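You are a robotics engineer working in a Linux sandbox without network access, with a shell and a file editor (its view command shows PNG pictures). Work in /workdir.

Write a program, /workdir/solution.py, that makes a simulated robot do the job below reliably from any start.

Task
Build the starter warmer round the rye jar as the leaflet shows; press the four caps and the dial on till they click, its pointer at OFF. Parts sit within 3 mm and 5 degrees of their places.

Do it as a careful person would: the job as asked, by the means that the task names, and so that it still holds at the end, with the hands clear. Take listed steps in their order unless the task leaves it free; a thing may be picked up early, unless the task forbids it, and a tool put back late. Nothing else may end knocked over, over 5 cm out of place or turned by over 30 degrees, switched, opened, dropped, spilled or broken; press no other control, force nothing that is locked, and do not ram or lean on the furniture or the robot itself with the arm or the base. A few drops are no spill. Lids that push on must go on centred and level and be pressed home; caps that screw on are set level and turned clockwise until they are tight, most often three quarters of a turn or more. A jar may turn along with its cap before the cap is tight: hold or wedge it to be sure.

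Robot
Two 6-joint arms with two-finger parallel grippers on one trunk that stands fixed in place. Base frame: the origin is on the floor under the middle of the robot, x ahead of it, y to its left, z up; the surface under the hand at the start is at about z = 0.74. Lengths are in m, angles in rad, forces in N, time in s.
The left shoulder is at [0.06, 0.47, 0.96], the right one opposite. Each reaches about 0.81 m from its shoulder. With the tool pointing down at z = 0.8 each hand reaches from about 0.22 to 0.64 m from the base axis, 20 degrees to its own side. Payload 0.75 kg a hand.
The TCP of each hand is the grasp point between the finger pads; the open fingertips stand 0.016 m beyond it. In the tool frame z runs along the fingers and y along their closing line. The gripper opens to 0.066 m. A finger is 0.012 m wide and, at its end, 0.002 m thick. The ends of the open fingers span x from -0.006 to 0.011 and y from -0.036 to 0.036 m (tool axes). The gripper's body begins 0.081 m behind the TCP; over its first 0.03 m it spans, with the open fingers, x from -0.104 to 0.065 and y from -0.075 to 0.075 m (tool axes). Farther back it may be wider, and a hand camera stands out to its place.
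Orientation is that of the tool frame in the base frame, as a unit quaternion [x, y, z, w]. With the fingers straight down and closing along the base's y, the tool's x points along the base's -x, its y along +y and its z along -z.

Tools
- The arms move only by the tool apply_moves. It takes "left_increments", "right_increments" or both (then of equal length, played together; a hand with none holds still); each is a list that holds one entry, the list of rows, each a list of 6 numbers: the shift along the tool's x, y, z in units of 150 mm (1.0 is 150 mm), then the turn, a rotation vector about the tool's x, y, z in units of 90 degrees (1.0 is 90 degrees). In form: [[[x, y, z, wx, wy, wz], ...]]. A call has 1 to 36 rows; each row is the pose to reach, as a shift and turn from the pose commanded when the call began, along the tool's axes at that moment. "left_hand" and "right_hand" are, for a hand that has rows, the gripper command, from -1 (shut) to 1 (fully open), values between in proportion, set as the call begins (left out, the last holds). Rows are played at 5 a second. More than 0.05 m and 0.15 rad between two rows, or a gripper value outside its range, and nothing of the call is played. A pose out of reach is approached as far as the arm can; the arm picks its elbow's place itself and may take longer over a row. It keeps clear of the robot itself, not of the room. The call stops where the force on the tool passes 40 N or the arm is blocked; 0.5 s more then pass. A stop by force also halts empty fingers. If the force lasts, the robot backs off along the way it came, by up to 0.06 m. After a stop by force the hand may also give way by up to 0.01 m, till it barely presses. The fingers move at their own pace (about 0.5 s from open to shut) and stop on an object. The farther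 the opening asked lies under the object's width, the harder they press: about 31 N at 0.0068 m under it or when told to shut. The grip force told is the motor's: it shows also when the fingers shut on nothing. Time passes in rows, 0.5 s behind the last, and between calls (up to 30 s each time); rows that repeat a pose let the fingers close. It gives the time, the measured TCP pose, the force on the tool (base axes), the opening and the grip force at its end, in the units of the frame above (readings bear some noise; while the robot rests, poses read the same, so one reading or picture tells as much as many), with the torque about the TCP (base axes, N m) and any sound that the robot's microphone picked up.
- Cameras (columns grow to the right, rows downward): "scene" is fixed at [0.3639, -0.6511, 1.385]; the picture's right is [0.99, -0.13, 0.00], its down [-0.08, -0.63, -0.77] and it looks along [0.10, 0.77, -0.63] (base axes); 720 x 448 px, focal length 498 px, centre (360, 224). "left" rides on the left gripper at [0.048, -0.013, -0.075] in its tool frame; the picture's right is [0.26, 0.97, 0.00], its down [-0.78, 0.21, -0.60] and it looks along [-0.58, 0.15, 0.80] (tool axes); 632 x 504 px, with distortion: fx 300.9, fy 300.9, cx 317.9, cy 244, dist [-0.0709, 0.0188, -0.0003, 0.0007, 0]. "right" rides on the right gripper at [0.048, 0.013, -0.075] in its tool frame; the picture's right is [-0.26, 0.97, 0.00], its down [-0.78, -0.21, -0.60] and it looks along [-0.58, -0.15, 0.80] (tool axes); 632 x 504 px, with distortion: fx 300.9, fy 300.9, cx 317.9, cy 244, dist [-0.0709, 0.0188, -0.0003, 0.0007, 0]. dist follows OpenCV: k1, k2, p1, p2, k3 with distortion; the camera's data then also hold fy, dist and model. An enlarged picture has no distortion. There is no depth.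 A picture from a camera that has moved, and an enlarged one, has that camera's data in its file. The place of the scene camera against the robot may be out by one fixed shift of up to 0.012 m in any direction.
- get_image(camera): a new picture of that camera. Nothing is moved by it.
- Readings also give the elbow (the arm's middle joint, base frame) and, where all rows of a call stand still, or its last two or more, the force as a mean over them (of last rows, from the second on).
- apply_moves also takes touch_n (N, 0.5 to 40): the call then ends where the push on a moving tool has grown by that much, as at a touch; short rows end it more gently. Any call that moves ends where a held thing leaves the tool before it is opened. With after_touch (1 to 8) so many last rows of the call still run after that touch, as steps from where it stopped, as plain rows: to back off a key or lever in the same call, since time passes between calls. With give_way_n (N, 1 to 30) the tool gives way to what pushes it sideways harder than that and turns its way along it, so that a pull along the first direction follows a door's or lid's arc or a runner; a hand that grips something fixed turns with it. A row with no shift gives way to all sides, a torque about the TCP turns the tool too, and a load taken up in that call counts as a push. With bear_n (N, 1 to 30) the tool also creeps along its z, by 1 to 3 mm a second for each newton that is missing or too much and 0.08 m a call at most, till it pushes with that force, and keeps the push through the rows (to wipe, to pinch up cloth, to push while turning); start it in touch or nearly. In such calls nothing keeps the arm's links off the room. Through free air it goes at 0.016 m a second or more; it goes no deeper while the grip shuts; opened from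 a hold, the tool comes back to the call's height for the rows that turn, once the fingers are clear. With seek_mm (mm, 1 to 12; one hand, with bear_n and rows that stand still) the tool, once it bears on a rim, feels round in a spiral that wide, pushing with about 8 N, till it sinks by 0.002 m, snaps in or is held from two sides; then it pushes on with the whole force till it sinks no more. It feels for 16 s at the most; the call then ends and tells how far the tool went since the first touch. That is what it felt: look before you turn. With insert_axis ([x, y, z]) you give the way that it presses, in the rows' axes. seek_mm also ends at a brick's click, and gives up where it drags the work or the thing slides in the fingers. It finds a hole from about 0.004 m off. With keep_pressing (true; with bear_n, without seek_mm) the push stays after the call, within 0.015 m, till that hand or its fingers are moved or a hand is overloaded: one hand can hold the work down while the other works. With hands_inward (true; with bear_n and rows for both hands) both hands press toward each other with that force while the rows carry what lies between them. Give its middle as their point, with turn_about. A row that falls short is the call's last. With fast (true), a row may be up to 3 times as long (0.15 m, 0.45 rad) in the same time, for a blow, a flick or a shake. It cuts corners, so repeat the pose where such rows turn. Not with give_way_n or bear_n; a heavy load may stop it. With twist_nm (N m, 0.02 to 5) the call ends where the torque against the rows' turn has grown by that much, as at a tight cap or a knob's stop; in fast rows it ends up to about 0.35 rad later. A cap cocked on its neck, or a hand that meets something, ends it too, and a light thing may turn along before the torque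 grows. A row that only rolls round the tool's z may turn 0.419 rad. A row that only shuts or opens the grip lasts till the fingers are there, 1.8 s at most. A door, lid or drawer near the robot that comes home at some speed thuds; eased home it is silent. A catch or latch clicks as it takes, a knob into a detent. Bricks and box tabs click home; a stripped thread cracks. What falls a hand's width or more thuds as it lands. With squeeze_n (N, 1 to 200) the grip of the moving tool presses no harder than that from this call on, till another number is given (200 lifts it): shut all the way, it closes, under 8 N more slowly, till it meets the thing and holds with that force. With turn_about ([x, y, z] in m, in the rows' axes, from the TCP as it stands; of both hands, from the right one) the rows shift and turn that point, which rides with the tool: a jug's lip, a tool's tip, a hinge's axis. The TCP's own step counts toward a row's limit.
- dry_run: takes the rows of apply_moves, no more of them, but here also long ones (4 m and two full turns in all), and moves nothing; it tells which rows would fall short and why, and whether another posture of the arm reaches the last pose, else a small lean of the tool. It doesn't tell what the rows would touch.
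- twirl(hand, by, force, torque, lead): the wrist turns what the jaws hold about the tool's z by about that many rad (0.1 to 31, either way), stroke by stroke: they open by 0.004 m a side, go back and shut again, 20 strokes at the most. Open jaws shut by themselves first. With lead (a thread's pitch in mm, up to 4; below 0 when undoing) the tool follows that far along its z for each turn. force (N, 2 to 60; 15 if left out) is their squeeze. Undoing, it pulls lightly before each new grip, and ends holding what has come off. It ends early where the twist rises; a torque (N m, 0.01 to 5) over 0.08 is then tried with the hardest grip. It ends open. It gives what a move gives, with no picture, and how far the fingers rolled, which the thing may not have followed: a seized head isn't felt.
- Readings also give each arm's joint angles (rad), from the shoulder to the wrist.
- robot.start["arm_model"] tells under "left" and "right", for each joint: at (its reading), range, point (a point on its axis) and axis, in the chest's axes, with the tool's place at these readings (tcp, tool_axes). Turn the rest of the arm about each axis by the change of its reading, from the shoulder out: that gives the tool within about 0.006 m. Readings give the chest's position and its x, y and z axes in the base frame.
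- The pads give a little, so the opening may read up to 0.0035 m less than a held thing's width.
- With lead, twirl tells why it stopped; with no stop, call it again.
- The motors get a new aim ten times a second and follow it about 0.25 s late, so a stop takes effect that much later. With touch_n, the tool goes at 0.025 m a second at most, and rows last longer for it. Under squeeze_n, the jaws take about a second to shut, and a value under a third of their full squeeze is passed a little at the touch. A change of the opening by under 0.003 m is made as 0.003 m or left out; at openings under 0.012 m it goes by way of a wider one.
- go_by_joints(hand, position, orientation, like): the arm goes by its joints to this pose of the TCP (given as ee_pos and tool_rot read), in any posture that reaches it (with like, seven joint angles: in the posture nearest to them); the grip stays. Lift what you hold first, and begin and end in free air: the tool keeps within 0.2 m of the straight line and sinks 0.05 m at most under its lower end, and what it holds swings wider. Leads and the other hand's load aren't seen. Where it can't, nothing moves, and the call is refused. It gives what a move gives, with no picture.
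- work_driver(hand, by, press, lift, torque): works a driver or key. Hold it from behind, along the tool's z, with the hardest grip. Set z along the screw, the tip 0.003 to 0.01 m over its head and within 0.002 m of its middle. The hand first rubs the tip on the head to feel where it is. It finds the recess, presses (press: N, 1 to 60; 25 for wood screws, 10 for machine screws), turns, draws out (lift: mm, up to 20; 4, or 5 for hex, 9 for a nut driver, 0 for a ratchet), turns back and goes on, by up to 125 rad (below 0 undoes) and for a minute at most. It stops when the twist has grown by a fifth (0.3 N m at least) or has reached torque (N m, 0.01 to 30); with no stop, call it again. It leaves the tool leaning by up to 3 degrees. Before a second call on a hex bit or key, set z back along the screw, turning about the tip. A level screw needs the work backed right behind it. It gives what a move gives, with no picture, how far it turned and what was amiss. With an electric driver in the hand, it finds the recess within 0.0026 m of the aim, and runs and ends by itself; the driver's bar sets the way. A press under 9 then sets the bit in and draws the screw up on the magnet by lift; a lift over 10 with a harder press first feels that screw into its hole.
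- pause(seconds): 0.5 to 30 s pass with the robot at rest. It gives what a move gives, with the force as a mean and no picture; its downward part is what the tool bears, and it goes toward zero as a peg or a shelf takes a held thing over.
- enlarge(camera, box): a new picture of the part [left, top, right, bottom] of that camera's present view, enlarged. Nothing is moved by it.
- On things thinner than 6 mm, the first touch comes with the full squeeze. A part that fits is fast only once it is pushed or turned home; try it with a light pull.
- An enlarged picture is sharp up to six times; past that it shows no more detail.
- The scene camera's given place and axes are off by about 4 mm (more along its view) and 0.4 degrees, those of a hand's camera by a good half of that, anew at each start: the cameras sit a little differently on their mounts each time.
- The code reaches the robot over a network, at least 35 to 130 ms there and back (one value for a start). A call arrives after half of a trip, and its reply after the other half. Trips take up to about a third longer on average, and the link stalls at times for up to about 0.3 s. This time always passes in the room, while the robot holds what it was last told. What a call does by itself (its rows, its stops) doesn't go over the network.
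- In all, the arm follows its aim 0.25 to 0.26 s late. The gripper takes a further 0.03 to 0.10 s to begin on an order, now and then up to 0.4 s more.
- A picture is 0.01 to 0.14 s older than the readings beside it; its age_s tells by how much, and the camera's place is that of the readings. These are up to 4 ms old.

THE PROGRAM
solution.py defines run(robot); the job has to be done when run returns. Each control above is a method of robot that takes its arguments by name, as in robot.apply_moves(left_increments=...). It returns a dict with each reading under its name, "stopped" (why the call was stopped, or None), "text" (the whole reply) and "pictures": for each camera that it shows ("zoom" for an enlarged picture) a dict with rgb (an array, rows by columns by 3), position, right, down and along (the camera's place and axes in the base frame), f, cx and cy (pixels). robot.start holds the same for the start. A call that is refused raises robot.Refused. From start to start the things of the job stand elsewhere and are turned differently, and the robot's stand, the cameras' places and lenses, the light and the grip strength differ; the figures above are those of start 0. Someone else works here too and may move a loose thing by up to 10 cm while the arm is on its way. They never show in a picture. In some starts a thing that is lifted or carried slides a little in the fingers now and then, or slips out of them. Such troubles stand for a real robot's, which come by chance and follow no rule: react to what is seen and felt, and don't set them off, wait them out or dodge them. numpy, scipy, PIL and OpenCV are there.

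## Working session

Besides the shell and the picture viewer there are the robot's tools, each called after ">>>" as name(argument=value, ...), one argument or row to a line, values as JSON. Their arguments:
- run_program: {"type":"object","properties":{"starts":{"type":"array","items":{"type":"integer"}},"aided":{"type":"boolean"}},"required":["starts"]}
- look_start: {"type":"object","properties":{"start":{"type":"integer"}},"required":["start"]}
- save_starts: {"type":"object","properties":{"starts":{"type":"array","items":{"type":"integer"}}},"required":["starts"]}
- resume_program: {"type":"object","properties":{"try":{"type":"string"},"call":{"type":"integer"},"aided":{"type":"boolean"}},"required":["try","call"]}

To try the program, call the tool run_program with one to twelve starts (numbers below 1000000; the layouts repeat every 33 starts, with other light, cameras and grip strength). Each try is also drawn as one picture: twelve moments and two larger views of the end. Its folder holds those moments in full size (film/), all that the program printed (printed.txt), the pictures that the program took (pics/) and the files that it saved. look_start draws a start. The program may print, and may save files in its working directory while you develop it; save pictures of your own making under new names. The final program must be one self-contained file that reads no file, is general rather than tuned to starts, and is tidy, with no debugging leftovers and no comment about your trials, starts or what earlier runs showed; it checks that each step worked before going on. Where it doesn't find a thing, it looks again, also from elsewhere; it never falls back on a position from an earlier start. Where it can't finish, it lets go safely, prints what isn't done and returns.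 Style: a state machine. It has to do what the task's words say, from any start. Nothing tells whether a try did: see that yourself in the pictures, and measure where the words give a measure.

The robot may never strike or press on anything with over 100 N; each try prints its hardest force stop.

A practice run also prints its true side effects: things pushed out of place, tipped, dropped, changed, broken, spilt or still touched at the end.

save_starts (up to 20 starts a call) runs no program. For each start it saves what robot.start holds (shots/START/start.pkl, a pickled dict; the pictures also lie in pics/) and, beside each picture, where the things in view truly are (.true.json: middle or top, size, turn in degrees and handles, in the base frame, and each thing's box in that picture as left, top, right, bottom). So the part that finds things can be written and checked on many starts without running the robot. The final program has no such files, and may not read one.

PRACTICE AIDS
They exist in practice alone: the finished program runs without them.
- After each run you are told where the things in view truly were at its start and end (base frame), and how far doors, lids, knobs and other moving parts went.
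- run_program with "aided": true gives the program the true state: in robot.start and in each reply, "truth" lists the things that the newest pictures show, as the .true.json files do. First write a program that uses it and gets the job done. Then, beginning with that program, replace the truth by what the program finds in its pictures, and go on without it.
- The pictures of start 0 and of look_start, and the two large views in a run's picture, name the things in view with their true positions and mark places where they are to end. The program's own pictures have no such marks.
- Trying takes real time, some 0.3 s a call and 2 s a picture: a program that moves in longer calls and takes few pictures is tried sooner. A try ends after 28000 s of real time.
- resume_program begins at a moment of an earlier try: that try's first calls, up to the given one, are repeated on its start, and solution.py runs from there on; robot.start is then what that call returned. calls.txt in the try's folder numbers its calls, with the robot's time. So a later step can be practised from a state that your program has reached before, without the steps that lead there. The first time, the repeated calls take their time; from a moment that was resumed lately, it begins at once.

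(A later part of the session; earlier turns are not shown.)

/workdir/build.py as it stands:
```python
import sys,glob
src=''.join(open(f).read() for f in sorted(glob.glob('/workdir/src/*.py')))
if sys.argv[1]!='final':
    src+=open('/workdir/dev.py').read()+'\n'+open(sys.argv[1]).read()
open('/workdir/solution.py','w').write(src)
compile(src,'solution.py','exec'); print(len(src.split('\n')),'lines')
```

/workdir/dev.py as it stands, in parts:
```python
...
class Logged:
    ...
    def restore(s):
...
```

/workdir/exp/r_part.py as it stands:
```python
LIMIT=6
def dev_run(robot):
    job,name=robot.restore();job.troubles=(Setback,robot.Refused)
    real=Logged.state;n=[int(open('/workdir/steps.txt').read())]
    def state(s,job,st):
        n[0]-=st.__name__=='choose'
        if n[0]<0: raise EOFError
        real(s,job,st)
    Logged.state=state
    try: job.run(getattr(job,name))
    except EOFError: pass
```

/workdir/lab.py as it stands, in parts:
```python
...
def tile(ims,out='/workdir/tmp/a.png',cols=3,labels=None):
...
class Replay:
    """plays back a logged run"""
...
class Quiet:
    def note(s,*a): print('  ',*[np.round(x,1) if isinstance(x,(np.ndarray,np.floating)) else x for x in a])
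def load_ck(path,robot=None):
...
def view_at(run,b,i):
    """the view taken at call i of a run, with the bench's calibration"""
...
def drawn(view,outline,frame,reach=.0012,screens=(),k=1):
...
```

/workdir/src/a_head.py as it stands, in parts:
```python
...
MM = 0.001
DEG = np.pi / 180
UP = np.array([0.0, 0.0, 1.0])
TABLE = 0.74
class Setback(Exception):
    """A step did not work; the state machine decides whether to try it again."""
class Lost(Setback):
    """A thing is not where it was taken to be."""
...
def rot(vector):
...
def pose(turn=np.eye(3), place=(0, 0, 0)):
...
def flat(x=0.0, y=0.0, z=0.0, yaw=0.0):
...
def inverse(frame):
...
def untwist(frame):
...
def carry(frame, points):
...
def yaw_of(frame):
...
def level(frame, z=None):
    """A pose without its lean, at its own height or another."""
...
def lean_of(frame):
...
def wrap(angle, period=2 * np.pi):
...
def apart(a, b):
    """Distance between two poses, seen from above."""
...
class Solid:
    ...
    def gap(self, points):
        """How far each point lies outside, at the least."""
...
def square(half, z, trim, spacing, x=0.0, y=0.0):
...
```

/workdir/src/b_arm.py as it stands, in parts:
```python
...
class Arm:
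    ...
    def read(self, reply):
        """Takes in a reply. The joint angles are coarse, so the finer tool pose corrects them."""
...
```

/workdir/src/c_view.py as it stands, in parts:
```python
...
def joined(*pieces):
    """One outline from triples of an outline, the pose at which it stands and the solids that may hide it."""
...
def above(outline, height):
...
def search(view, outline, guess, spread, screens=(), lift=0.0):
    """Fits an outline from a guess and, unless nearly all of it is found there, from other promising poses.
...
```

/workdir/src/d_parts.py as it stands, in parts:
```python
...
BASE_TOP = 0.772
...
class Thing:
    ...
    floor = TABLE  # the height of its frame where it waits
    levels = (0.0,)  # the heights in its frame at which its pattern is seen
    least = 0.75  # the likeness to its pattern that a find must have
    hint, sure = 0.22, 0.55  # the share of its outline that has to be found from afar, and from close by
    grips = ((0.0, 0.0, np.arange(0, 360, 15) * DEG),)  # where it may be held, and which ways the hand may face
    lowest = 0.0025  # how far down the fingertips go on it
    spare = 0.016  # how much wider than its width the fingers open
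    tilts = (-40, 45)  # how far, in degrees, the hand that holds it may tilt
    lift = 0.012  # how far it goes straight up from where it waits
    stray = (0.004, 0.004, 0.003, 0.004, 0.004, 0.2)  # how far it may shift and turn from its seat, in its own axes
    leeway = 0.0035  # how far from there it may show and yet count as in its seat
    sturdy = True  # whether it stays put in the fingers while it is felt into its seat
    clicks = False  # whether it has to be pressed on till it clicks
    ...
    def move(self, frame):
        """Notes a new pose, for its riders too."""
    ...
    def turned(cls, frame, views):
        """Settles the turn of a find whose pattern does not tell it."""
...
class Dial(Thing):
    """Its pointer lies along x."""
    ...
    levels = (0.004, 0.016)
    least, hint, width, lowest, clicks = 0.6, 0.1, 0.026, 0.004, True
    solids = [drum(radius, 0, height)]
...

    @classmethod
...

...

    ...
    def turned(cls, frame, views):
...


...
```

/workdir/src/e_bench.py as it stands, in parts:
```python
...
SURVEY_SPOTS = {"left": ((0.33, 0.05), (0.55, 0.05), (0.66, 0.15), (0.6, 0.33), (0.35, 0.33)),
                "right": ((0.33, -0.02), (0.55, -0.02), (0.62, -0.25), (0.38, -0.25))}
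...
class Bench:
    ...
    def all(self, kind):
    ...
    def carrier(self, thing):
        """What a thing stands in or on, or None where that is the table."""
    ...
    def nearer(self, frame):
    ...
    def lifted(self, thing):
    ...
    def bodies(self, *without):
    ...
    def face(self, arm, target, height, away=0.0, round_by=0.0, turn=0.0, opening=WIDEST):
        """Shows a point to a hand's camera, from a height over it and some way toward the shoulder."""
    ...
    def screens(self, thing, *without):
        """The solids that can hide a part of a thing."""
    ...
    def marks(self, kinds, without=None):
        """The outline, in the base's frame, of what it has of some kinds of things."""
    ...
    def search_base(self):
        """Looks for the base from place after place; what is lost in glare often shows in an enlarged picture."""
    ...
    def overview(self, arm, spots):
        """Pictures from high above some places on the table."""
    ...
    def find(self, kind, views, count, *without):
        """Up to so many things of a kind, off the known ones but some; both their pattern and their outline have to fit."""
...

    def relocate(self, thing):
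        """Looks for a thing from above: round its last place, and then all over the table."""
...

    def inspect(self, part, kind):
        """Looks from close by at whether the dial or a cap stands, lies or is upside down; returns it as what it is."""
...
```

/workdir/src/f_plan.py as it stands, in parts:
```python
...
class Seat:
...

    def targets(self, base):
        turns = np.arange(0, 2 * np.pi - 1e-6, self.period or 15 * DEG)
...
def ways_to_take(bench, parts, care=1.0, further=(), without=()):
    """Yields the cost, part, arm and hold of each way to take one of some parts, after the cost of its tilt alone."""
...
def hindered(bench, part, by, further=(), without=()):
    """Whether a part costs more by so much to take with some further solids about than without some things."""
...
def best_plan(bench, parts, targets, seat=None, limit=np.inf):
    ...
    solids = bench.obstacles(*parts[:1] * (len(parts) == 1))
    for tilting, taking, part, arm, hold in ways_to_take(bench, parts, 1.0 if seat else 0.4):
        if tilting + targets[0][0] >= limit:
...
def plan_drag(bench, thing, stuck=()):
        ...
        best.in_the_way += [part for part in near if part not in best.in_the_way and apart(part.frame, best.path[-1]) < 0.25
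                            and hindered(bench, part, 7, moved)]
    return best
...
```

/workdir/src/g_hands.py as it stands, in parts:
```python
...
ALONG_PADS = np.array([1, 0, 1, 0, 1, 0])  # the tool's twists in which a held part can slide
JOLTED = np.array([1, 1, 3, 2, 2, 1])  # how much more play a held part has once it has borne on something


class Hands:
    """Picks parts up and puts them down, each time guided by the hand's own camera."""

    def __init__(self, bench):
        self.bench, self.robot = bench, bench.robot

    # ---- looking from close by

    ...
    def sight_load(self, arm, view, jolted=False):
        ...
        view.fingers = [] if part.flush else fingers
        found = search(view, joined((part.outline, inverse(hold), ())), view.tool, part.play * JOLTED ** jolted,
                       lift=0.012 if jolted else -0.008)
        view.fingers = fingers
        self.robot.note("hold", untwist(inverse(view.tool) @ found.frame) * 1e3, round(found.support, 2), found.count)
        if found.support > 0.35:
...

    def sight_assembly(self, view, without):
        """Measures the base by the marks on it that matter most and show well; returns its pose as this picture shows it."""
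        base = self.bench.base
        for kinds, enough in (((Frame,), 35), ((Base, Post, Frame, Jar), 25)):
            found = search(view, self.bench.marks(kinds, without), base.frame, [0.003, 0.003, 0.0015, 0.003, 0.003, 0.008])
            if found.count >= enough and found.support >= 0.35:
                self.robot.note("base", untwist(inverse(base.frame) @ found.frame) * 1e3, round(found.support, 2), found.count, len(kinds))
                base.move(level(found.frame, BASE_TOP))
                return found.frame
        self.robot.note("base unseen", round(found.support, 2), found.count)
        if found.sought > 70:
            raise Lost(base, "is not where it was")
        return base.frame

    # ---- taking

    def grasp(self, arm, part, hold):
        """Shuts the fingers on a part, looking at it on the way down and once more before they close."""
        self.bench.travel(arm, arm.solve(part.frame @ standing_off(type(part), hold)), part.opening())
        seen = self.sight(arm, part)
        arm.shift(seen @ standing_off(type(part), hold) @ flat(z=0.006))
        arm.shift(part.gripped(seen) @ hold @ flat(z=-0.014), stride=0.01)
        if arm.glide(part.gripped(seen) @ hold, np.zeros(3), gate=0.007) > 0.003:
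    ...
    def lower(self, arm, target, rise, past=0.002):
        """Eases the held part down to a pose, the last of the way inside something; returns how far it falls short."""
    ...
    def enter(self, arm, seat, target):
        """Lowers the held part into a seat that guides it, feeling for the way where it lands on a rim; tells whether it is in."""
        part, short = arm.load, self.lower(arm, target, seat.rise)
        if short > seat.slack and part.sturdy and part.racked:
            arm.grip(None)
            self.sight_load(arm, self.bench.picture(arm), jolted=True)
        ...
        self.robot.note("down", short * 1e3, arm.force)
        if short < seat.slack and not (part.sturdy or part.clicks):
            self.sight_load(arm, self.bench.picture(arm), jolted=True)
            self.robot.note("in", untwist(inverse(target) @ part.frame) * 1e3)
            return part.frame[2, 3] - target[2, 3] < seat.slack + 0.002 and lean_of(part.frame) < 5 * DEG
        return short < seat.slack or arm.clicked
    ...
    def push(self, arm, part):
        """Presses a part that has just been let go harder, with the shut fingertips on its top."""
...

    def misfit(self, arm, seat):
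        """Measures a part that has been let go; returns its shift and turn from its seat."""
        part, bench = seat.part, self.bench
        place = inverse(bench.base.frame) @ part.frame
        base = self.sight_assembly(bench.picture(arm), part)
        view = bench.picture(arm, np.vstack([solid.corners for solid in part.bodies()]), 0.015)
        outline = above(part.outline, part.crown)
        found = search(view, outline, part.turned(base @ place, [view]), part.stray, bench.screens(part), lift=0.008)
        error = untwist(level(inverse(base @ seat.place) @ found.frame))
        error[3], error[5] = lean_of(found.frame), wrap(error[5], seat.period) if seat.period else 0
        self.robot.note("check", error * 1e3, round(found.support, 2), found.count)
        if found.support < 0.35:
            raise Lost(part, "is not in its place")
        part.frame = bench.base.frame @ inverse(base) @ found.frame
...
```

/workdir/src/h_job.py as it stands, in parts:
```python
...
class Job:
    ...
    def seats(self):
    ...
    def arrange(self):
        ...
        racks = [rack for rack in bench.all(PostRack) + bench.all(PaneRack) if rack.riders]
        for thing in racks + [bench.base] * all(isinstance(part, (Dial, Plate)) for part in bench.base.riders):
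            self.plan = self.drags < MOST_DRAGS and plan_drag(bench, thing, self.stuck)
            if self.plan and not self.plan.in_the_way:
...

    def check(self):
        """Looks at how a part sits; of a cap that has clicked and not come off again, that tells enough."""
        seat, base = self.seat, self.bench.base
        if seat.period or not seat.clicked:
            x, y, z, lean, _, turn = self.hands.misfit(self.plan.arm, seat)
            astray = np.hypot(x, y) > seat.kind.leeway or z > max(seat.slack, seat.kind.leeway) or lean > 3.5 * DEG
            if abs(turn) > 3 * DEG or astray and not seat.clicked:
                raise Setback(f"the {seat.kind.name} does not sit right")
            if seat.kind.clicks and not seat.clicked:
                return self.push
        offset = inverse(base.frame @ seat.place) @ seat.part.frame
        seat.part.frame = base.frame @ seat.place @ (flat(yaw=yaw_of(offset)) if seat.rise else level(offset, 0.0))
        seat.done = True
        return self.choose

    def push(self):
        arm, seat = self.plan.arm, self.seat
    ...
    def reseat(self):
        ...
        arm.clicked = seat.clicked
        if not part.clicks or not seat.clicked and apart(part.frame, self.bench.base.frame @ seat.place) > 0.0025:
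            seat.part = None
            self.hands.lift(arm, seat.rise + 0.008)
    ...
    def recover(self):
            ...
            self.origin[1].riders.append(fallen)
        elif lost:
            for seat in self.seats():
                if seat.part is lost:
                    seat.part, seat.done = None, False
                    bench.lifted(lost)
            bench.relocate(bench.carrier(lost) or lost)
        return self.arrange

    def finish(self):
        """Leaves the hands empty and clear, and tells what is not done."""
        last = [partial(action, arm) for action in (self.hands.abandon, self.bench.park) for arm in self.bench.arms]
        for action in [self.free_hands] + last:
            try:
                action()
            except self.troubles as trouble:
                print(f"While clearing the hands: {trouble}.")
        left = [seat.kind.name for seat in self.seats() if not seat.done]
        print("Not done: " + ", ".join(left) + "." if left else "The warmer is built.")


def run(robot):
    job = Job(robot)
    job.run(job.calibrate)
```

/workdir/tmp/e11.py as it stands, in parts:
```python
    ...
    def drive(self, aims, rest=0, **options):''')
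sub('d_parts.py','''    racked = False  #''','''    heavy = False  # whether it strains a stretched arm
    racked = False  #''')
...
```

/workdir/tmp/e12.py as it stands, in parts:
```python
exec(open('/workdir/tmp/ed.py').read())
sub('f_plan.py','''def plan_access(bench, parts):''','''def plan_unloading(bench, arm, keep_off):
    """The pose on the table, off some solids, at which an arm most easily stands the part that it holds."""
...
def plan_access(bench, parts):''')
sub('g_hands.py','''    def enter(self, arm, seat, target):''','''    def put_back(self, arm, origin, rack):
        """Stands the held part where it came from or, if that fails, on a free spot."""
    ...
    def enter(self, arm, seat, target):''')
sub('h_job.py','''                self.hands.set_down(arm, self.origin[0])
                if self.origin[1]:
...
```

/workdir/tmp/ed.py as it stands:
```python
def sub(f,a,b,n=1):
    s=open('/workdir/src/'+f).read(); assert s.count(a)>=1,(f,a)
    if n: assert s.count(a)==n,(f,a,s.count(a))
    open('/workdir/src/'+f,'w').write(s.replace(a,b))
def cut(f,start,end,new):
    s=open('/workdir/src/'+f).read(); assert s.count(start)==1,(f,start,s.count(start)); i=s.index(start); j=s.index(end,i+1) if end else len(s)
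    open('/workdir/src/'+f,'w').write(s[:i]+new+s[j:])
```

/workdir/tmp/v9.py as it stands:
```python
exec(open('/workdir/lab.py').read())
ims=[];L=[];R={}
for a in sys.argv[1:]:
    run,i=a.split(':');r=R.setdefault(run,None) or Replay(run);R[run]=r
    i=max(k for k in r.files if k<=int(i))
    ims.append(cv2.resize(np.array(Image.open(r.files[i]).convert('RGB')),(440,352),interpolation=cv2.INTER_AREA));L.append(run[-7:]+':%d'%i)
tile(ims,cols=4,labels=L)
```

```bash
cd /workdir; cat > tmp/v11.py <<'E'
exec(open('/workdir/lab.py').read())
r=Replay('042_start31')
job,_=load_ck('042_start31/ck_451');b=job.bench
seat=job.steps[0][0];F=b.base.frame@seat.place;part=seat.part
v=view_at(r,b,451);ims=[]
for spread,lift in (([.005,.005,.004,.2,.2,.2],.008),([.004,.004,.003,.15,.15,.1],.008)):
    t=time.time();f=search(v,Dial.outline,F,spread,b.screens(part),lift=lift);print(untwist(inverse(F)@f.frame)*1e3,f.support,f.count,time.time()-t);ims.append(drawn(v,Dial.outline,f.frame))
t=time.time()
top=F@flat(z=seat.rise)
fs=[search(v,Dial.outline,top@pose(rot(.3*np.array([np.cos(a),np.sin(a),0])))@flat(z=-.002),[.003,.003,.002,.1,.1,.1],b.screens(part)) for a in np.arange(6)*60*DEG]
for f in fs: print(untwist(inverse(F)@f.frame)*1e3,round(f.support,2),f.count)
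f=max(fs,key=lambda f:f.count*f.support);ims.append(drawn(v,Dial.outline,f.frame));print(time.time()-t)
tile([cv2.resize(i,None,fx=.8,fy=.8) for i in ims])
r=Replay('042_start27');job,_=load_ck('042_start27/ck_1043');b=job.bench;part=job.seat.part
b.base.move(load_ck('042_start27/ck_952')[0].bench.base.frame)
prev=None
for i in [i for i in r.files if 970<i<1043][::-1]:
    v=view_at(r,b,i)
    if r.log[i][0]!='get_image': continue
    S=[0.003, 0.003, 0.0015, 0.003, 0.003, 0.008];o=[]
    for kinds,g in (((Frame,),b.base.frame),((Frame,),prev),((Base,Post,Frame,Jar),b.base.frame)):
        f=search(v,b.marks(kinds,part),b.base.frame if g is None else g,S);o.append('%s %.2f %d'%((untwist(inverse(b.base.frame)@f.frame)[:3]*1e3).round(1),f.support,f.count))
        if len(o)==2: prev=f.frame
    print(i,o)
E
python3 tmp/v11.py
```

```text
[   1.158   -0.443    7.312 -137.132 -504.52    54.058] 0.9791666666666666 94 0.3515033721923828
[   1.131   -0.442    7.291 -137.126 -504.109   53.871] 0.9791666666666666 94 0.27480053901672363
[ -1.275   1.355   7.08  346.241 -25.06   72.   ] 0.15 14
[  -1.821    0.531    7.597   34.45   239.259 -101.12 ] 0.2 19
[ -0.34   -0.562   7.888 -95.703  99.197 178.099] 0.21 20
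[   1.063   -0.446    7.237 -139.324 -502.216   58.924] 0.98 94
[   1.191   -0.445    7.342 -137.094 -504.827   52.177] 0.98 94
[   1.22    -0.43     7.365 -135.237 -505.571   49.113] 0.98 94
1.7846808433532715
974 ['[ 0.1 -0.  -1.5] 0.67 40', '[ 0.1 -0.  -1.5] 0.67 40', '[ 0.3 -0.1 -1.2] 0.54 113']
981 ['[-1.1  0.2 -3.2] 0.88 51', '[-1.3  0.4 -3.6] 0.90 52', '[-0.1 -0.3 -1.2] 0.52 103']
999 ['[-1.   0.5 -3.1] 0.88 49', '[-1.6  0.9 -4.2] 0.91 51', '[ 0.1  0.2 -1.2] 0.49 95']
1023 ['[ 2.1 -2.8  3.5] 0.86 49', '[-1.8  1.1 -4.4] 0.88 51', '[-0.   0.2 -1.1] 0.51 102']
1042 ['[ 0.  -0.5 -1.2] 0.75 48', '[-1.6  1.2 -5. ] 0.77 50', '[ 0.2  0.3 -1.3] 0.56 115']
```

View /workdir/tmp/a.png

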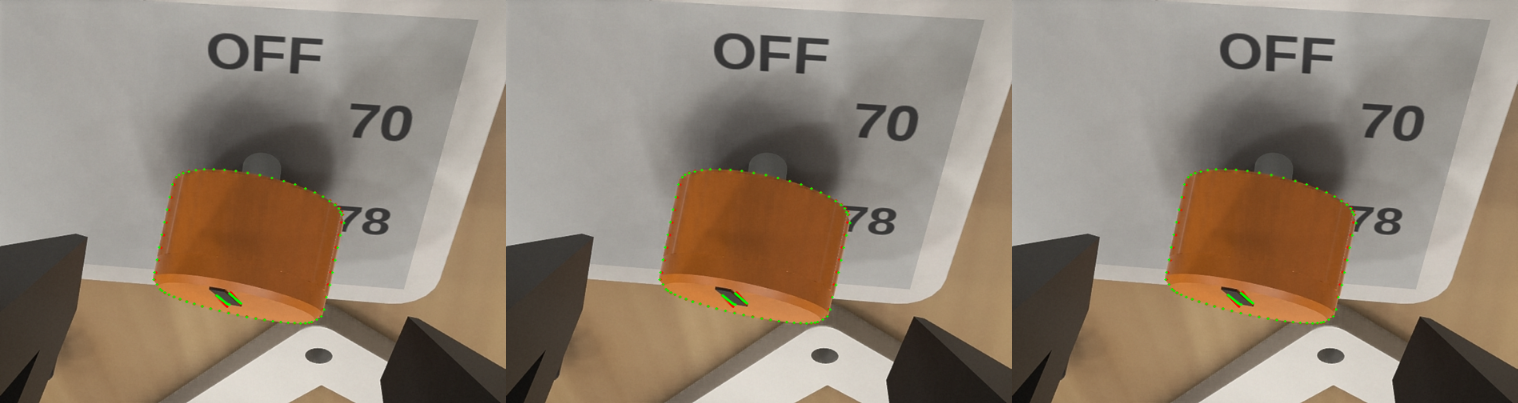

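```bash
cd /workdir; python3 - <<'E'
exec(open('/workdir/tmp/ed.py').read())
cut('g_hands.py','    def sight_assembly(','    # ---- taking','''    def sight_assembly(self, view, without):
        """Measures the base by all that is on it and then, at that height, by the top frame alone where that shows well.

        Returns its pose as this picture shows it.
        """
        base, seen, spread = self.bench.base, None, np.array([0.003, 0.003, 0.0015, 0.003, 0.003, 0.008])
        whole = search(view, self.bench.marks((Base, Post, Frame, Jar), without), base.frame, spread)
        if whole.count >= 25 and whole.support >= 0.3:
            seen, spread[2] = whole.frame, 0.0003
        top = search(view, self.bench.marks((Frame,), without), base.frame if seen is None else seen, spread)
        if top.count >= 35 and top.support >= 0.35:
            seen = top.frame
        if seen is None:
            self.robot.note("base unseen", round(whole.support, 2), whole.count)
            if whole.sought > 70:
                raise Lost(base, "is not where it was")
            return base.frame
        self.robot.note("base", untwist(inverse(base.frame) @ seen) * 1e3, round(whole.support, 2), whole.count, top.count)
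        base.move(level(seen, BASE_TOP))
        return seen

''')
sub('f_plan.py','and hindered(bench, part, 7, moved)]','and hindered(bench, part, 4, moved)]')
E
cat > tmp/v12.py <<'E'
exec(open('/workdir/lab.py').read())
import re
S=[0.003, 0.003, 0.0015, 0.003, 0.003, 0.008];old=[];new=[]
for run in sys.argv[1:]:
    T=open('/workdir/runs/'+run+'/trace.txt').read();r=Replay(run)
    for m in re.finditer(r'@(\d+) \S+ choose\npick (cap|lid) (\w+)(.*?)\n@(\d+)',T,re.S):
        if ' base [' not in m.group(4): continue
        job=load_ck(run+'/ck_'+m.group(1))[0];b=job.bench;F=b.base.frame;job.hands.robot=type('N',(),{'note':lambda *a:None})();o=[];n=[];w=[]
        for i in sorted(r.files):
            if int(m.group(1))<i<int(m.group(5)) and r.log[i][0]=='get_image':
                v=view_at(r,b,i);b.base.move(F)
                f=search(v,b.marks((Frame,)),F,S);g=search(v,b.marks((Base,Post,Frame,Jar)),F,S)
                try: s=job.hands.sight_assembly(v,None)
                except Lost: continue
                o.append(untwist(inverse(F)@(f if f.count>=35 else g).frame)[:3]*1e3);n.append(untwist(inverse(F)@s)[:3]*1e3);w.append(g.support)
        if len(o)>1:
            old.append(np.std(o,0));new.append(np.std(n,0))
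            if max(np.linalg.norm(old[-1]),np.linalg.norm(new[-1]),np.linalg.norm(np.mean(o,0)-np.mean(n,0)))>1: print(run[-7:],m.group(1),m.group(2),'old',np.mean(o,0).round(1),old[-1].round(1),'new',np.mean(n,0).round(1),new[-1].round(1),'sup %.2f'%min(w),flush=True)
print(len(old),np.sqrt(np.mean(np.square(old),0)),np.sqrt(np.mean(np.square(new),0)))
E
(python3 tmp/v12.py 042_start2{0,1,2,3,4} > tmp/o1.txt 2>&1 &  python3 tmp/v12.py 042_start{26,27,28,29,30} > tmp/o2.txt 2>&1; wait); cat tmp/o1.txt tmp/o2.txt
```

```text
start20 949 cap old [ 0.2 -0.3 -1.3] [0.4 0.4 0.8] new [-0.3 -0.3 -1.3] [0.1 0.  0.1] sup 0.46
start21 1402 cap old [-0.2 -0.8 -0.9] [0.1 0.2 0.1] new [ 0.5 -1.1 -1.5] [0.3 0.1 0.2] sup 0.39
start22 1029 cap old [-0.7 -0.7 -0.3] [0.1 0.1 0.2] new [ 0.   0.1 -0.9] [0.  0.  0.1] sup 0.62
start23 954 cap old [ 0.3 -0.1 -2. ] [0.7 0.4 1.4] new [ 0.9 -1.1 -0.5] [0.  0.1 0.1] sup 0.50
start24 1121 cap old [-0.3  0.1 -1.9] [0.5 0.3 1. ] new [-0.1 -0.2 -1.5] [0.2 0.  0.1] sup 0.49
11 [0.305 0.237 0.574] [0.167 0.087 0.139]
start27 952 cap old [-0.5  0.1 -2. ] [0.5 0.4 0.8] new [ 0.1 -0.2 -1.3] [0.1 0.3 0. ] sup 0.47
start27 1139 cap old [ 0.   0.6 -1.8] [0. 0. 0.] new [-0.3  0.8 -0.8] [0.1 0.1 0.3] sup 0.68
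start30 1159 cap old [ 1.4 -0.4 -2.1] [1.1 0.7 1.2] new [ 0.  -0.5 -0.7] [0.1 0.  0.5] sup 0.41
13 [0.42  0.306 0.434] [0.144 0.218 0.227]
```

```bash
cd /workdir; python3 - <<'E'
exec(open('/workdir/tmp/ed.py').read())
sub('d_parts.py','''    lift = 0.012  # how far it goes''','''    care = 1.0  # how much a tilt counts against a way of bringing it to its seat
    lift = 0.012  # how far it goes''')
sub('d_parts.py','least, hint, width, lowest, clicks = 0.6, 0.1, 0.026, 0.004, True','least, hint, width, lowest, care, clicks = 0.6, 0.1, 0.026, 0.004, 2.5, True')
sub('f_plan.py','ways_to_take(bench, parts, 1.0 if seat else 0.4)','ways_to_take(bench, parts, seat.kind.care if seat else 0.4)')
sub('g_hands.py','''JOLTED = np.array([1, 1, 3, 2, 2, 1])  # how much more play a held part has once it has borne on something
''','''JOLTED = np.array([1, 1, 3, 2, 2, 1])  # how much more play a held part has once it has borne on something
WRENCHED = (0.004, 0.0015, 0.006, 0.03, 0.2, 0.03)  # the play of a part that has tipped between the fingers
COCKED = (0.005, 0.005, 0.004, 0.2, 0.2, 0.2)  # the same for one that has tipped on its seat


def or_else(found, attempt):
    """A fit or, where that is poor, the outcome of a bolder attempt if that is very good."""
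    bolder = attempt() if found.support < 0.5 else found
    return bolder if bolder.support > 0.75 else found
''')
cut('g_hands.py','''        found = search(view, joined((part.outline, inverse(hold), ()))''','''        view.fingers = fingers
''','''        attempt = partial(search, view, joined((part.outline, inverse(hold), ())), view.tool, lift=0.012 if jolted else -0.008)
        found = or_else(attempt(part.play * JOLTED), partial(attempt, WRENCHED)) if jolted else attempt(part.play)
''')
sub('g_hands.py','''        outline = above(part.outline, part.crown)
        found = search(view, outline, part.turned(base @ place, [view]), part.stray, bench.screens(part), lift=0.008)
''','''        attempt = partial(search, view, above(part.outline, part.crown), screens=bench.screens(part), lift=0.008)
        found = or_else(attempt(part.turned(base @ place, [view]), part.stray), partial(attempt, base @ place, COCKED))
''')
sub('g_hands.py','''        part, short = arm.load, self.lower(arm, target, seat.rise)
''','''        part, short = arm.load, self.lower(arm, target, seat.rise)
        doubtful = short > seat.slack if part.clicks else not part.sturdy
''')
sub('g_hands.py','if short < seat.slack and not (part.sturdy or part.clicks):','if short < seat.slack and doubtful and not arm.clicked:')
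sub('g_hands.py','''            return part.frame[2, 3] - target[2, 3] < seat.slack + 0.002 and lean_of(part.frame) < 5 * DEG''','''            return part.frame[2, 3] - target[2, 3] < seat.slack + 0.002 and lean_of(part.frame) < (5 + 4 * part.clicks) * DEG''')
sub('h_job.py','''        if not part.clicks or not seat.clicked and apart(part.frame, self.bench.base.frame @ seat.place) > 0.0025:
''','''        askew = apart(part.frame, self.bench.base.frame @ seat.place) > 0.0025 or lean_of(part.frame) > 5 * DEG
        if not part.clicks or askew and not seat.clicked:
''')
E
cat > exp/r_check.py <<'E'
LIMIT=6
def dev_run(robot):
    job,name=robot.restore();job.troubles=(Setback,robot.Refused)
    real=Logged.state
    def state(s,job,st):
        if job.steps[0][0].done: raise EOFError
        real(s,job,st)
    Logged.state=state
    try: job.run(job.check)
    except EOFError: pass
E
python3 build.py exp/r_check.py; echo /workdir/runs/042_start31/ck_451.pkl > resume.txt
```

```text
2493 lines
```

>>> resume_program(
  try="042_start31",
  call=451,
)

```text
start 31: the program ran to its end; ended at 921 s after 186 calls; force stops 0; side effects: none; picture: runs/043_start31/film.png
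truly, at the start (base frame, m): warmer base middle [0.611, 0.053, 0.762], turned 3.0 degrees; heat plate middle [0.327, 0.236, 0.746], turned 145.0 degrees; rye starter jar middle [0.49, -0.303, 0.778], turned -61.0 degrees; corner post middle [0.507, 0.346, 0.813], turned -90.0 degrees; warmer pane middle [0.499, 0.227, 0.794], turned -84.0 degrees; corner post middle [0.557, 0.346, 0.813], turned -90.0 degrees; warmer pane middle [0.544, 0.232, 0.794], turned -84.0 degrees; corner post middle [0.607, 0.346, 0.813], turned -90.0 degrees; warmer pane middle [0.588, 0.236, 0.794], turned -84.0 degrees; corner post middle [0.657, 0.347, 0.813], turned -90.0 degrees; warmer pane middle [0.633, 0.241, 0.794], turned -84.0 degrees; top frame middle [0.445, -0.038, 0.744], turned -179.0 degrees; warmer lid middle [0.653, -0.193, 0.755], turned -92.0 degrees; post cap middle [0.291, 0.027, 0.746], turned -133.0 degrees; post cap middle [0.342, -0.018, 0.746], turned -80.0 degrees; post cap middle [0.324, -0.064, 0.746], turned -153.0 degrees
truly, at the end (base frame, m): warmer base middle [0.336, 0.011, 0.762], turned -3.0 degrees; heat plate middle [0.327, 0.236, 0.746], turned 145.0 degrees; rye starter jar middle [0.49, -0.303, 0.778], turned -61.0 degrees; corner post middle [0.507, 0.346, 0.813], turned -90.0 degrees; warmer pane middle [0.467, 0.216, 0.794], turned -77.0 degrees; corner post middle [0.557, 0.346, 0.813], turned -90.0 degrees; warmer pane middle [0.512, 0.226, 0.794], turned -77.0 degrees; corner post middle [0.607, 0.346, 0.813], turned -90.0 degrees; warmer pane middle [0.556, 0.236, 0.794], turned -77.0 degrees; corner post middle [0.657, 0.347, 0.813], turned -90.0 degrees; warmer pane middle [0.6, 0.246, 0.794], turned -77.0 degrees; top frame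 middle [0.38, -0.228, 0.744], turned 136.0 degrees; warmer lid middle [0.653, -0.193, 0.755], turned -92.0 degrees; post cap middle [0.47, -0.153, 0.746], turned -103.0 degrees; post cap middle [0.434, -0.36, 0.746], turned -110.0 degrees; post cap middle [0.294, -0.16, 0.746], turned 176.0 degrees
   base [ 0.  -0.1 -0.3 -0.1 -0.5  0.4] 0.95 98 0
   check [  1.1  -0.4   7.4 522.3   0.   55.5] 0.98 94
Setback: the dial does not sit right.
@453 626s recover
@453 626s arrange
drag base right tilt 5 [0.352 0.033] -> [0.338 0.046] 4
   sight base [ 0.2  0.4 -0.4  0.4  0.4 -2.9] 1.0 54
   glide -0.7,-0.7,11/1 0.1,0.2,12/0 0.1,-0.5,10/1 0.2,-0.4,10/1 0.1,-0.3,9/1 0.3,-0.2,8/2 0.3,-0.1,8/2 0.0,0.2,6/1 0.3,0.6,6/1 -0.2,-0.1,4/1 -0.7,-0.8,1/0 -0.5,-0.6,1/2 -0.5,-0.5,-0/1
   sight base [ 0.2  0.5 -1.5  0.5  1.5  0.4] 0.97 39
   grip [ 1.1  0.7 -0.8  1.2 -2.2 -1.1] 9.700000000000001
   drag [ 12.4  -7.8   0.    0.    0.  -27.2] 0.97 [ -3.8 -14.3   2.5] 9.700000000000001
   drag [ 4.9 -1.7  0.   0.   0.  23.7] 0.97 [ 1.4 -5.4  1.1] 9.700000000000001
   drag [ 1.8 -2.3  0.   0.   0.   4.1] 1.0 [ 8.   1.7 -5. ] 9.700000000000001
@482 664s arrange
@502 729s choose
reseat dial right tilt -5 cost 0.9 [ 0.368 -0.05 ] -> [ 0.368 -0.052] -3
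   sight dial [-1.3  1.6 -1.6 -0.7  0.5 43.7] 0.33 31
Setback: the dial is not where it was.
@505 736s recover
Setback: the dial is nowhere to be seen.
@533 774s recover
Setback: the dial is nowhere to be seen.
@559 810s recover
Setback: the dial is nowhere to be seen.
@585 847s recover
Setback: the dial is nowhere to be seen.
@611 884s recover
Setback: the dial is nowhere to be seen.
@637 921s recover
```

```bash
cd /workdir; sed -n 84,128p src/d_parts.py; sed -n '/^def candidates/,$p' src/d_parts.py; grep -n "\.floor\|TABLE" src/[c-h]*.py | grep -v "^src/d_parts" | cut -c1-170; python3 tmp/v9.py 043_start31:2 043_start31:52 043_start31:54 043_start31:58
```

```text
    @classmethod
    def mosaic(cls, views, grid):
        """How much of the thing's colour the views show at each cell, and which cells they show."""
        total, count = 0, 0
        for view in views:
            mask = view.mask(cls.colour)
            images, shown = zip(*[grid.seen(view, mask, cls.floor + level) for level in cls.levels])
            total, count = total + np.min(images, 0) * np.all(shown, 0), count + np.all(shown, 0)
        return total / np.maximum(count, 1), count > 0

    @classmethod
    def pattern(cls, x, y):
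        """How it looks from above, and the area that this pattern covers."""
        return 1.0 * (np.hypot(x, y) < cls.radius), 1.0 * (np.hypot(x, y) < cls.radius + 0.01)

    @classmethod
    def turned(cls, frame, views):
        """Settles the turn of a find whose pattern does not tell it."""
        return frame


class Leaflet(Thing):
    """Its frame lies in the middle of its front edge."""
    name, colour, radius, period = "leaflet", "wood", 0.21, 2 * np.pi
    least = 0.5
    solids = [Solid([(x, y, z) for x, z in ((0, 0), (0.15, 0.28), (0.3, 0)) for y in (-0.215, 0.215)])]

    @classmethod
    def yaws(cls):
        return np.arange(-30, 31, 2) * DEG

    @classmethod
    def pattern(cls, x, y):
        return 1.0 - (x > 0) * (abs(y) < 0.203), 1.0 * (abs(x - 0.01) < 0.03) * (abs(y) < 0.23)

    @staticmethod
    def outline(eye):
        return [("blue", 1, segment((0, 0.19, 0), (0, -0.19, 0), 60))]


class Base(Thing):
    """Its frame lies in the middle of the ring, on the top face, with the dial's panel toward -y."""
    name, radius, period, floor = "base", 0.145, 2 * np.pi, BASE_TOP
    solids = [block(-0.068, 0.068, -0.125, 0.068, TABLE - BASE_TOP, 0)]
def candidates(kind, views, area, count, others=()):
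    """The places in an area (x from, to, y from, to) that look most like a kind of thing, off the other solids."""
    grid = Grid(*area, np.clip(kind.radius / 40, 0.0015, 0.004))
    image, shown = kind.mosaic(views, grid)
    yaws = kind.yaws()
    scores = np.array([likeness(image, shown, *kind.pattern(*grid.stencil(kind.radius + 0.025, yaw))) for yaw in yaws])
    best = scores.max(0)
    for solid in others:
        best[grid.covered(solid)] = 0
    return [(score, flat(grid.xs[column], grid.ys[row], kind.floor, yaws[scores[:, row, column].argmax()]))
            for score, row, column in grid.peaks(best, count, kind.radius * 1.5) if score > kind.least]
src/e_bench.py:6:TABLE_TOP = block(0, 1.2, -1, 1, 0.6, TABLE)
src/e_bench.py:8:NEIGHBOURS = [block(0.2, 1, 0.54, 1, TABLE, 0.86), block(0.7, 1, -1, -0.36, TABLE, 1.0)]
src/e_bench.py:9:UNSURVEYED = [block(0.2, 0.75, -0.6, 0.6, TABLE, 0.885),
src/e_bench.py:10:              Solid([(x, y, z) for x, z in ((0.62, TABLE), (0.78, 1.04), (1.0, TABLE)) for y in (-1, 1)])]
src/e_bench.py:36:    top = TABLE + 0.05
src/e_bench.py:42:            wood, shown = grid.seen(view, view.mask("wood"), TABLE)
src/e_bench.py:43:            hidden = grid.seen(view, view.shade(solids, 6), TABLE)[0] > 0
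src/e_bench.py:44:            steep = shown * np.where(hidden, 0.01, unit(view.eye - grid.points(TABLE))[..., 2])
src/e_bench.py:51:        self.corners = np.array([(WORKSPACE[0], WORKSPACE[2], TABLE), (WORKSPACE[1], WORKSPACE[3], self.top)])
src/e_bench.py:91:        return [TABLE_TOP, TRUNK] + NEIGHBOURS + ([self.clutter] if self.clutter else UNSURVEYED) + self.bodies(*without)
src/e_bench.py:253:                if self.face(arm, np.array([x, y, TABLE]), 0.38, 0.08, 0, -arm.bearing((x, y)))]
src/e_bench.py:258:        seen = [grid.seen(view, view.rgb.astype("f4"), TABLE) for view in views]
src/e_bench.py:285:                rack.riders = [kind(rack.frame @ flat(0, y, RACK_FLOOR - TABLE)) for y in rack.slots]
src/e_bench.py:324:            tries.append((merit, shape(level(frame, TABLE))))
src/f_plan.py:247:            path = [flat(x, y, thing.floor, yaw) for x, y, yaw in paths[curve, steps::-2][::-1]]
src/f_plan.py:262:    costs = cost_at(floor.grid.points(TABLE)) + excess(-room, -0.045, 0.02) + 1000 * (room < 0.012)
src/f_plan.py:266:        poses = [flat(floor.grid.xs[column], floor.grid.ys[row], TABLE, yaw_of(part.frame) + turn) for turn in turns]
src/g_hands.py:148:                part.frame = level(arm.tool @ inverse(arm.hold), part.floor)
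src/g_hands.py:167:            height = (arm.tool @ inverse(arm.hold))[2, 3] - TABLE
src/g_hands.py:265:            thing.move(level(arm.tool @ inverse(inward), thing.floor))
src/h_job.py:209:                    fallen, part.frame = part, level(arm.tool @ inverse(arm.hold), part.floor)
```

View /workdir/tmp/a.png

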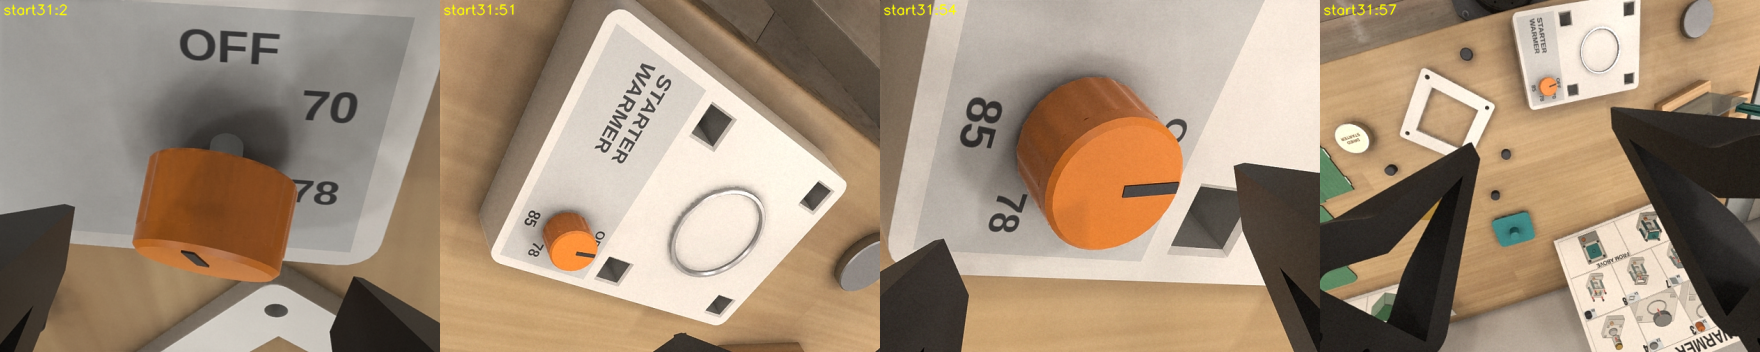

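```bash
cd /workdir; python3 - <<'E'
exec(open('/workdir/tmp/ed.py').read())
sub('a_head.py','import re\n','import re\nfrom contextlib import suppress\n')
sub('f_plan.py','''    def targets(self, base):''','''    def fits(self, misfit):
        """Whether a part with this shift, lean and turn sits right; of one that has clicked, only the turn can be wrong."""
        x, y, z, lean, _, turn = misfit
        astray = np.hypot(x, y) > self.kind.leeway or z > max(self.slack, self.kind.leeway) or lean > 3.5 * DEG
        return abs(turn) < 3 * DEG and (self.clicked or not astray)

    def targets(self, base):''')
cut('h_job.py','    def check(self):','    def push(self):','''    def check(self):
        """Looks at how a part sits; of a cap that has clicked and not come off again, that tells enough."""
        seat = self.seat
        if (seat.period or not seat.clicked) and not seat.fits(self.hands.misfit(self.plan.arm, seat)):
            raise Setback(f"the {seat.kind.name} does not sit right")
        return self.push if seat.kind.clicks and not seat.clicked else self.tick_off

    def tick_off(self):
        seat, place = self.seat, self.bench.base.frame @ self.seat.place
        offset = inverse(place) @ seat.part.frame
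        seat.part.frame = place @ (flat(yaw=yaw_of(offset)) if seat.rise else level(offset, 0.0))
        seat.done = True
        return self.choose

''')
cut('h_job.py','''        elif lost:
            for seat in self.seats():''','    def finish(self):','''        elif lost:
            self.seat = next((seat for seat in self.seats() if seat.part is lost), None)
            if self.seat:
                return self.look_again
            bench.relocate(bench.carrier(lost) or lost)
        return self.arrange

    def look_again(self):
        """Looks from further sides at a seat in which its part was not seen, before that is sought elsewhere."""
        bench, seat, part = self.bench, self.seat, self.seat.part
        seat.done, top = False, carry(bench.base.frame @ seat.place, part.height * UP)
        for side, arm in itertools.product((0, 60 * DEG), bench.arms):
            with suppress(Lost):
                if bench.face(arm, top, 0.16, 0.08, side, side):
                    fits = seat.fits(self.hands.misfit(arm, seat, part.sure))
                    return self.tick_off if fits and seat.clicked == part.clicks else self.choose
        seat.part = None
        bench.lifted(part)
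        bench.relocate(part)
        return self.arrange

''')
sub('h_job.py','''        for thing in racks + [bench.base] * all(isinstance(part, (Dial, Plate)) for part in bench.base.riders):
''','''        movable = all(seat.done and seat.kind in (Dial, Plate) for seat in self.seats() if seat.part)
        for thing in racks + [bench.base] * movable:
''')
sub('g_hands.py','    def misfit(self, arm, seat):','    def misfit(self, arm, seat, sure=0.35):')
sub('g_hands.py','''        place = inverse(bench.base.frame) @ part.frame
''','''        place = level(inverse(bench.base.frame) @ part.frame, seat.place[2, 3])
''')
sub('g_hands.py','''        if found.support < 0.35:
            raise Lost(part, "is not in its place")''','''        if found.support < sure:
            raise Lost(part, "is not in its place")''')
cut('e_bench.py','    def relocate(self, thing):','    def inspect(','''    def find_on_base(self, kind, views, part):
        """As find, for one part that has landed on the base."""
        landed = type(kind.__name__, (kind,), {"floor": BASE_TOP})
        return [found for found in self.find(landed, views, 4, part, self.base) if self.base.bodies()[0].gap(found.frame[:3, 3]) < MM]

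    def relocate(self, thing):
        """Looks for a thing from above: round its last place, then all over the table, and last on the base."""
        if isinstance(thing, Base):
            return self.search_base()
        if isinstance(thing, (Post, Pane)):
            raise Lost(thing, "has fallen")
        kind, (x, y) = thing.upright if isinstance(thing, Toppled) else type(thing), thing.frame[:2, 3]
        rounds = ((self.nearer(thing.frame), ((x, y), (x - 0.08, y + 0.06), (x + 0.05, y - 0.06))),
                  *((arm, SURVEY_SPOTS[arm.name]) for arm in self.arms))
        views, found = [], []
        for arm, spots in rounds:
            if not found:
                views += self.overview(arm, spots)
                found = views and self.find(kind, views, 1, thing, *thing.riders)
        if views and not found and kind in (Dial, Plate, Cap):
            found = self.find_on_base(kind, views, thing)
        if not found:
            raise Lost(thing, "is nowhere to be seen")
        turn = wrap(yaw_of(found[0].frame) - yaw_of(thing.frame), thing.period or 2 * np.pi)
        thing.move(flat(*found[0].frame[:3, 3], yaw_of(thing.frame) + turn))
        if kind.clicks:
            self.things[self.things.index(thing)] = self.inspect(thing, kind)

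''')
sub('e_bench.py','tries.append((merit, shape(level(frame, TABLE))))','tries.append((merit, shape(level(frame, part.frame[2, 3]))))')
E
cat > tmp/v13.py <<'E'
exec(open('/workdir/lab.py').read())
r=Replay('043_start31')
job,_=load_ck('043_start31/ck_533');b=job.bench
views=[view_at(r,b,i) for i in sorted(r.files) if 54<i<=82 and r.log[i][0]=='get_image'];print(len(views))
F=b.base.frame@job.steps[0][0].place
for kind in (Dial,Cap,Plate):
    t=time.time();f=b.find_on_base(kind,views,b.all(kind)[0]);print(kind.name,[(untwist(inverse(F)@x.frame)*1e3).round(1) for x in f],time.time()-t)
E
python3 tmp/v13.py; python3 build.py exp/r_check.py
```

```text
12
dial [array([  0.7,  -0.1,  -1. ,   0. ,   0. , 190.7])] 2.0678348541259766
cap [array([  142.7,    85.8,    -1. ,    -0. ,    -0. , -1514.6]), array([   42.7,    85.6,    -1. ,    -0. ,    -0. , -1514.4]), array([  142.6,   -14. ,    -1. ,    -0. ,    -0. , -1514.8]), array([   42.3,   -13.6,    -1. ,    -0. ,    -0. , -1515.2])] 2.262505292892456
heat plate [] 1.3032963275909424
2520 lines
```

```bash
cd /workdir; head -3 runs/043_start31/calls.txt | cut -c1-150; wc -l runs/043_start31/calls.txt; ls runs/043_start31/ck*
```

```text
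1 2.6 s apply_moves
2 4.3 s apply_moves
3 4.4 s get_image
637 runs/043_start31/calls.txt
runs/043_start31/ck_453.pkl
runs/043_start31/ck_482.pkl
runs/043_start31/ck_502.pkl
runs/043_start31/ck_505.pkl
runs/043_start31/ck_533.pkl
runs/043_start31/ck_559.pkl
runs/043_start31/ck_585.pkl
runs/043_start31/ck_611.pkl
runs/043_start31/ck_637.pkl
```

>>> resume_program(
  try="042_start31",
  call=451,
)

```text
start 31: the program ran to its end; ended at 683 s after 56 calls; force stops 0; side effects: none; picture: runs/044_start31/film.png
truly, at the start (base frame, m): warmer base middle [0.611, 0.053, 0.762], turned 3.0 degrees; heat plate middle [0.327, 0.236, 0.746], turned 145.0 degrees; rye starter jar middle [0.49, -0.303, 0.778], turned -61.0 degrees; corner post middle [0.507, 0.346, 0.813], turned -90.0 degrees; warmer pane middle [0.499, 0.227, 0.794], turned -84.0 degrees; corner post middle [0.557, 0.346, 0.813], turned -90.0 degrees; warmer pane middle [0.544, 0.232, 0.794], turned -84.0 degrees; corner post middle [0.607, 0.346, 0.813], turned -90.0 degrees; warmer pane middle [0.588, 0.236, 0.794], turned -84.0 degrees; corner post middle [0.657, 0.347, 0.813], turned -90.0 degrees; warmer pane middle [0.633, 0.241, 0.794], turned -84.0 degrees; top frame middle [0.445, -0.038, 0.744], turned -179.0 degrees; warmer lid middle [0.653, -0.193, 0.755], turned -92.0 degrees; post cap middle [0.291, 0.027, 0.746], turned -133.0 degrees; post cap middle [0.342, -0.018, 0.746], turned -80.0 degrees; post cap middle [0.324, -0.064, 0.746], turned -153.0 degrees
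truly, at the end (base frame, m): warmer base middle [0.348, 0.0, 0.762], turned -7.0 degrees; heat plate middle [0.327, 0.236, 0.746], turned 145.0 degrees; rye starter jar middle [0.49, -0.303, 0.778], turned -61.0 degrees; corner post middle [0.507, 0.346, 0.813], turned -90.0 degrees; warmer pane middle [0.467, 0.216, 0.794], turned -77.0 degrees; corner post middle [0.557, 0.346, 0.813], turned -90.0 degrees; warmer pane middle [0.512, 0.226, 0.794], turned -77.0 degrees; corner post middle [0.607, 0.346, 0.813], turned -90.0 degrees; warmer pane middle [0.556, 0.236, 0.794], turned -77.0 degrees; corner post middle [0.657, 0.347, 0.813], turned -90.0 degrees; warmer pane middle [0.6, 0.246, 0.794], turned -77.0 degrees; top frame middle [0.38, -0.228, 0.744], turned 136.0 degrees; warmer lid middle [0.653, -0.193, 0.755], turned -92.0 degrees; post cap middle [0.47, -0.153, 0.746], turned -103.0 degrees; post cap middle [0.434, -0.36, 0.746], turned -110.0 degrees; post cap middle [0.294, -0.16, 0.746], turned 176.0 degrees
   base [ 0.  -0.1 -0.3 -0.  -0.5  0.4] 0.95 98 0
   check [  1.1  -0.4   7.4 522.1   0.   54.6] 0.98 94
Setback: the dial does not sit right.
@453 626s recover
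@453 626s arrange
@453 626s choose
reseat dial right tilt -5 cost 1.2 [ 0.376 -0.063] -> [ 0.376 -0.064] -3
   sight dial [ -1.1   0.8   1.7  -2.2   0.7 101.1] 0.94 88
   glide -1.3,-5.5,9/2 -1.9,-3.5,9/2 1.0,-1.3,10/2 0.2,-0.4,10/2 0.1,-0.4,8/2 0.2,-0.2,8/1 -0.7,0.9,7/2 -0.8,0.9,7/2 -0.9,0.9,6/2 -0.1,0.1,5/2 -0.4,-0.3,3/2 -0.1,-0.1,2/2 0.1,-0.1,0/2
   sight dial [-0.   0.2 -0.7 -1.6  0.2  1.3] 0.93 87
   grip [ -0.3  -0.2  -0.8  -0.3 -28.7 -15.1] 25.6
   hold [ 0.2 -0.   0.5 -3.5 -1.4  8.1] 1.0 57
   base [ 0.   0.1  0.7 -0.2  0.  -3.2] 1.0 36 0
   glide -2.2,-1.8,2/1 -2.2,-1.8,2/1 -0.6,-0.1,1/2 0.5,0.2,1/0 0.9,0.7,1/0 0.6,0.2,1/1 1.2,0.8,1/2 0.8,0.1,-0/1
   hold [-0.   0.  -0.  -2.2  1.   9.1] 0.98 56
   base [ 0.  -0.2  0.4 -0.   0.1 -0.7] 1.0 34 0
   glide -0.7,-1.2,19/2 -1.5,-2.2,15/1 -1.1,-1.3,14/1 0.0,0.3,13/1 -0.2,0.2,12/1 -0.3,0.1,11/1 -0.6,-0.5,11/0 -0.6,-0.5,10/4 -0.5,-0.3,8/2 -0.2,-0.3,5/2 -0.4,-0.5,3/1 0.1,0.1,3/4 0.2,0.1,3/7 0.3,0.2,2/13
   down 0.4 [-3.9 -5.4 12.9]
   [502 678.9s] heard: snap
   bear 10 [ 3.1  2.7 16.3] [-0.  -0.4 -0.8]
   base [-0.5  0.2 -0.3  0.1  0.1  2.2] 1.0 59 0
   check [-0.3  0.2  0.5  1.9  0.   4.6] 0.94 88
```

```bash
cd /workdir; echo /workdir/runs/043_start31/ck_505.pkl > resume.txt; echo 1 > steps.txt; python3 build.py exp/r_part.py
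```

```text
2521 lines
```

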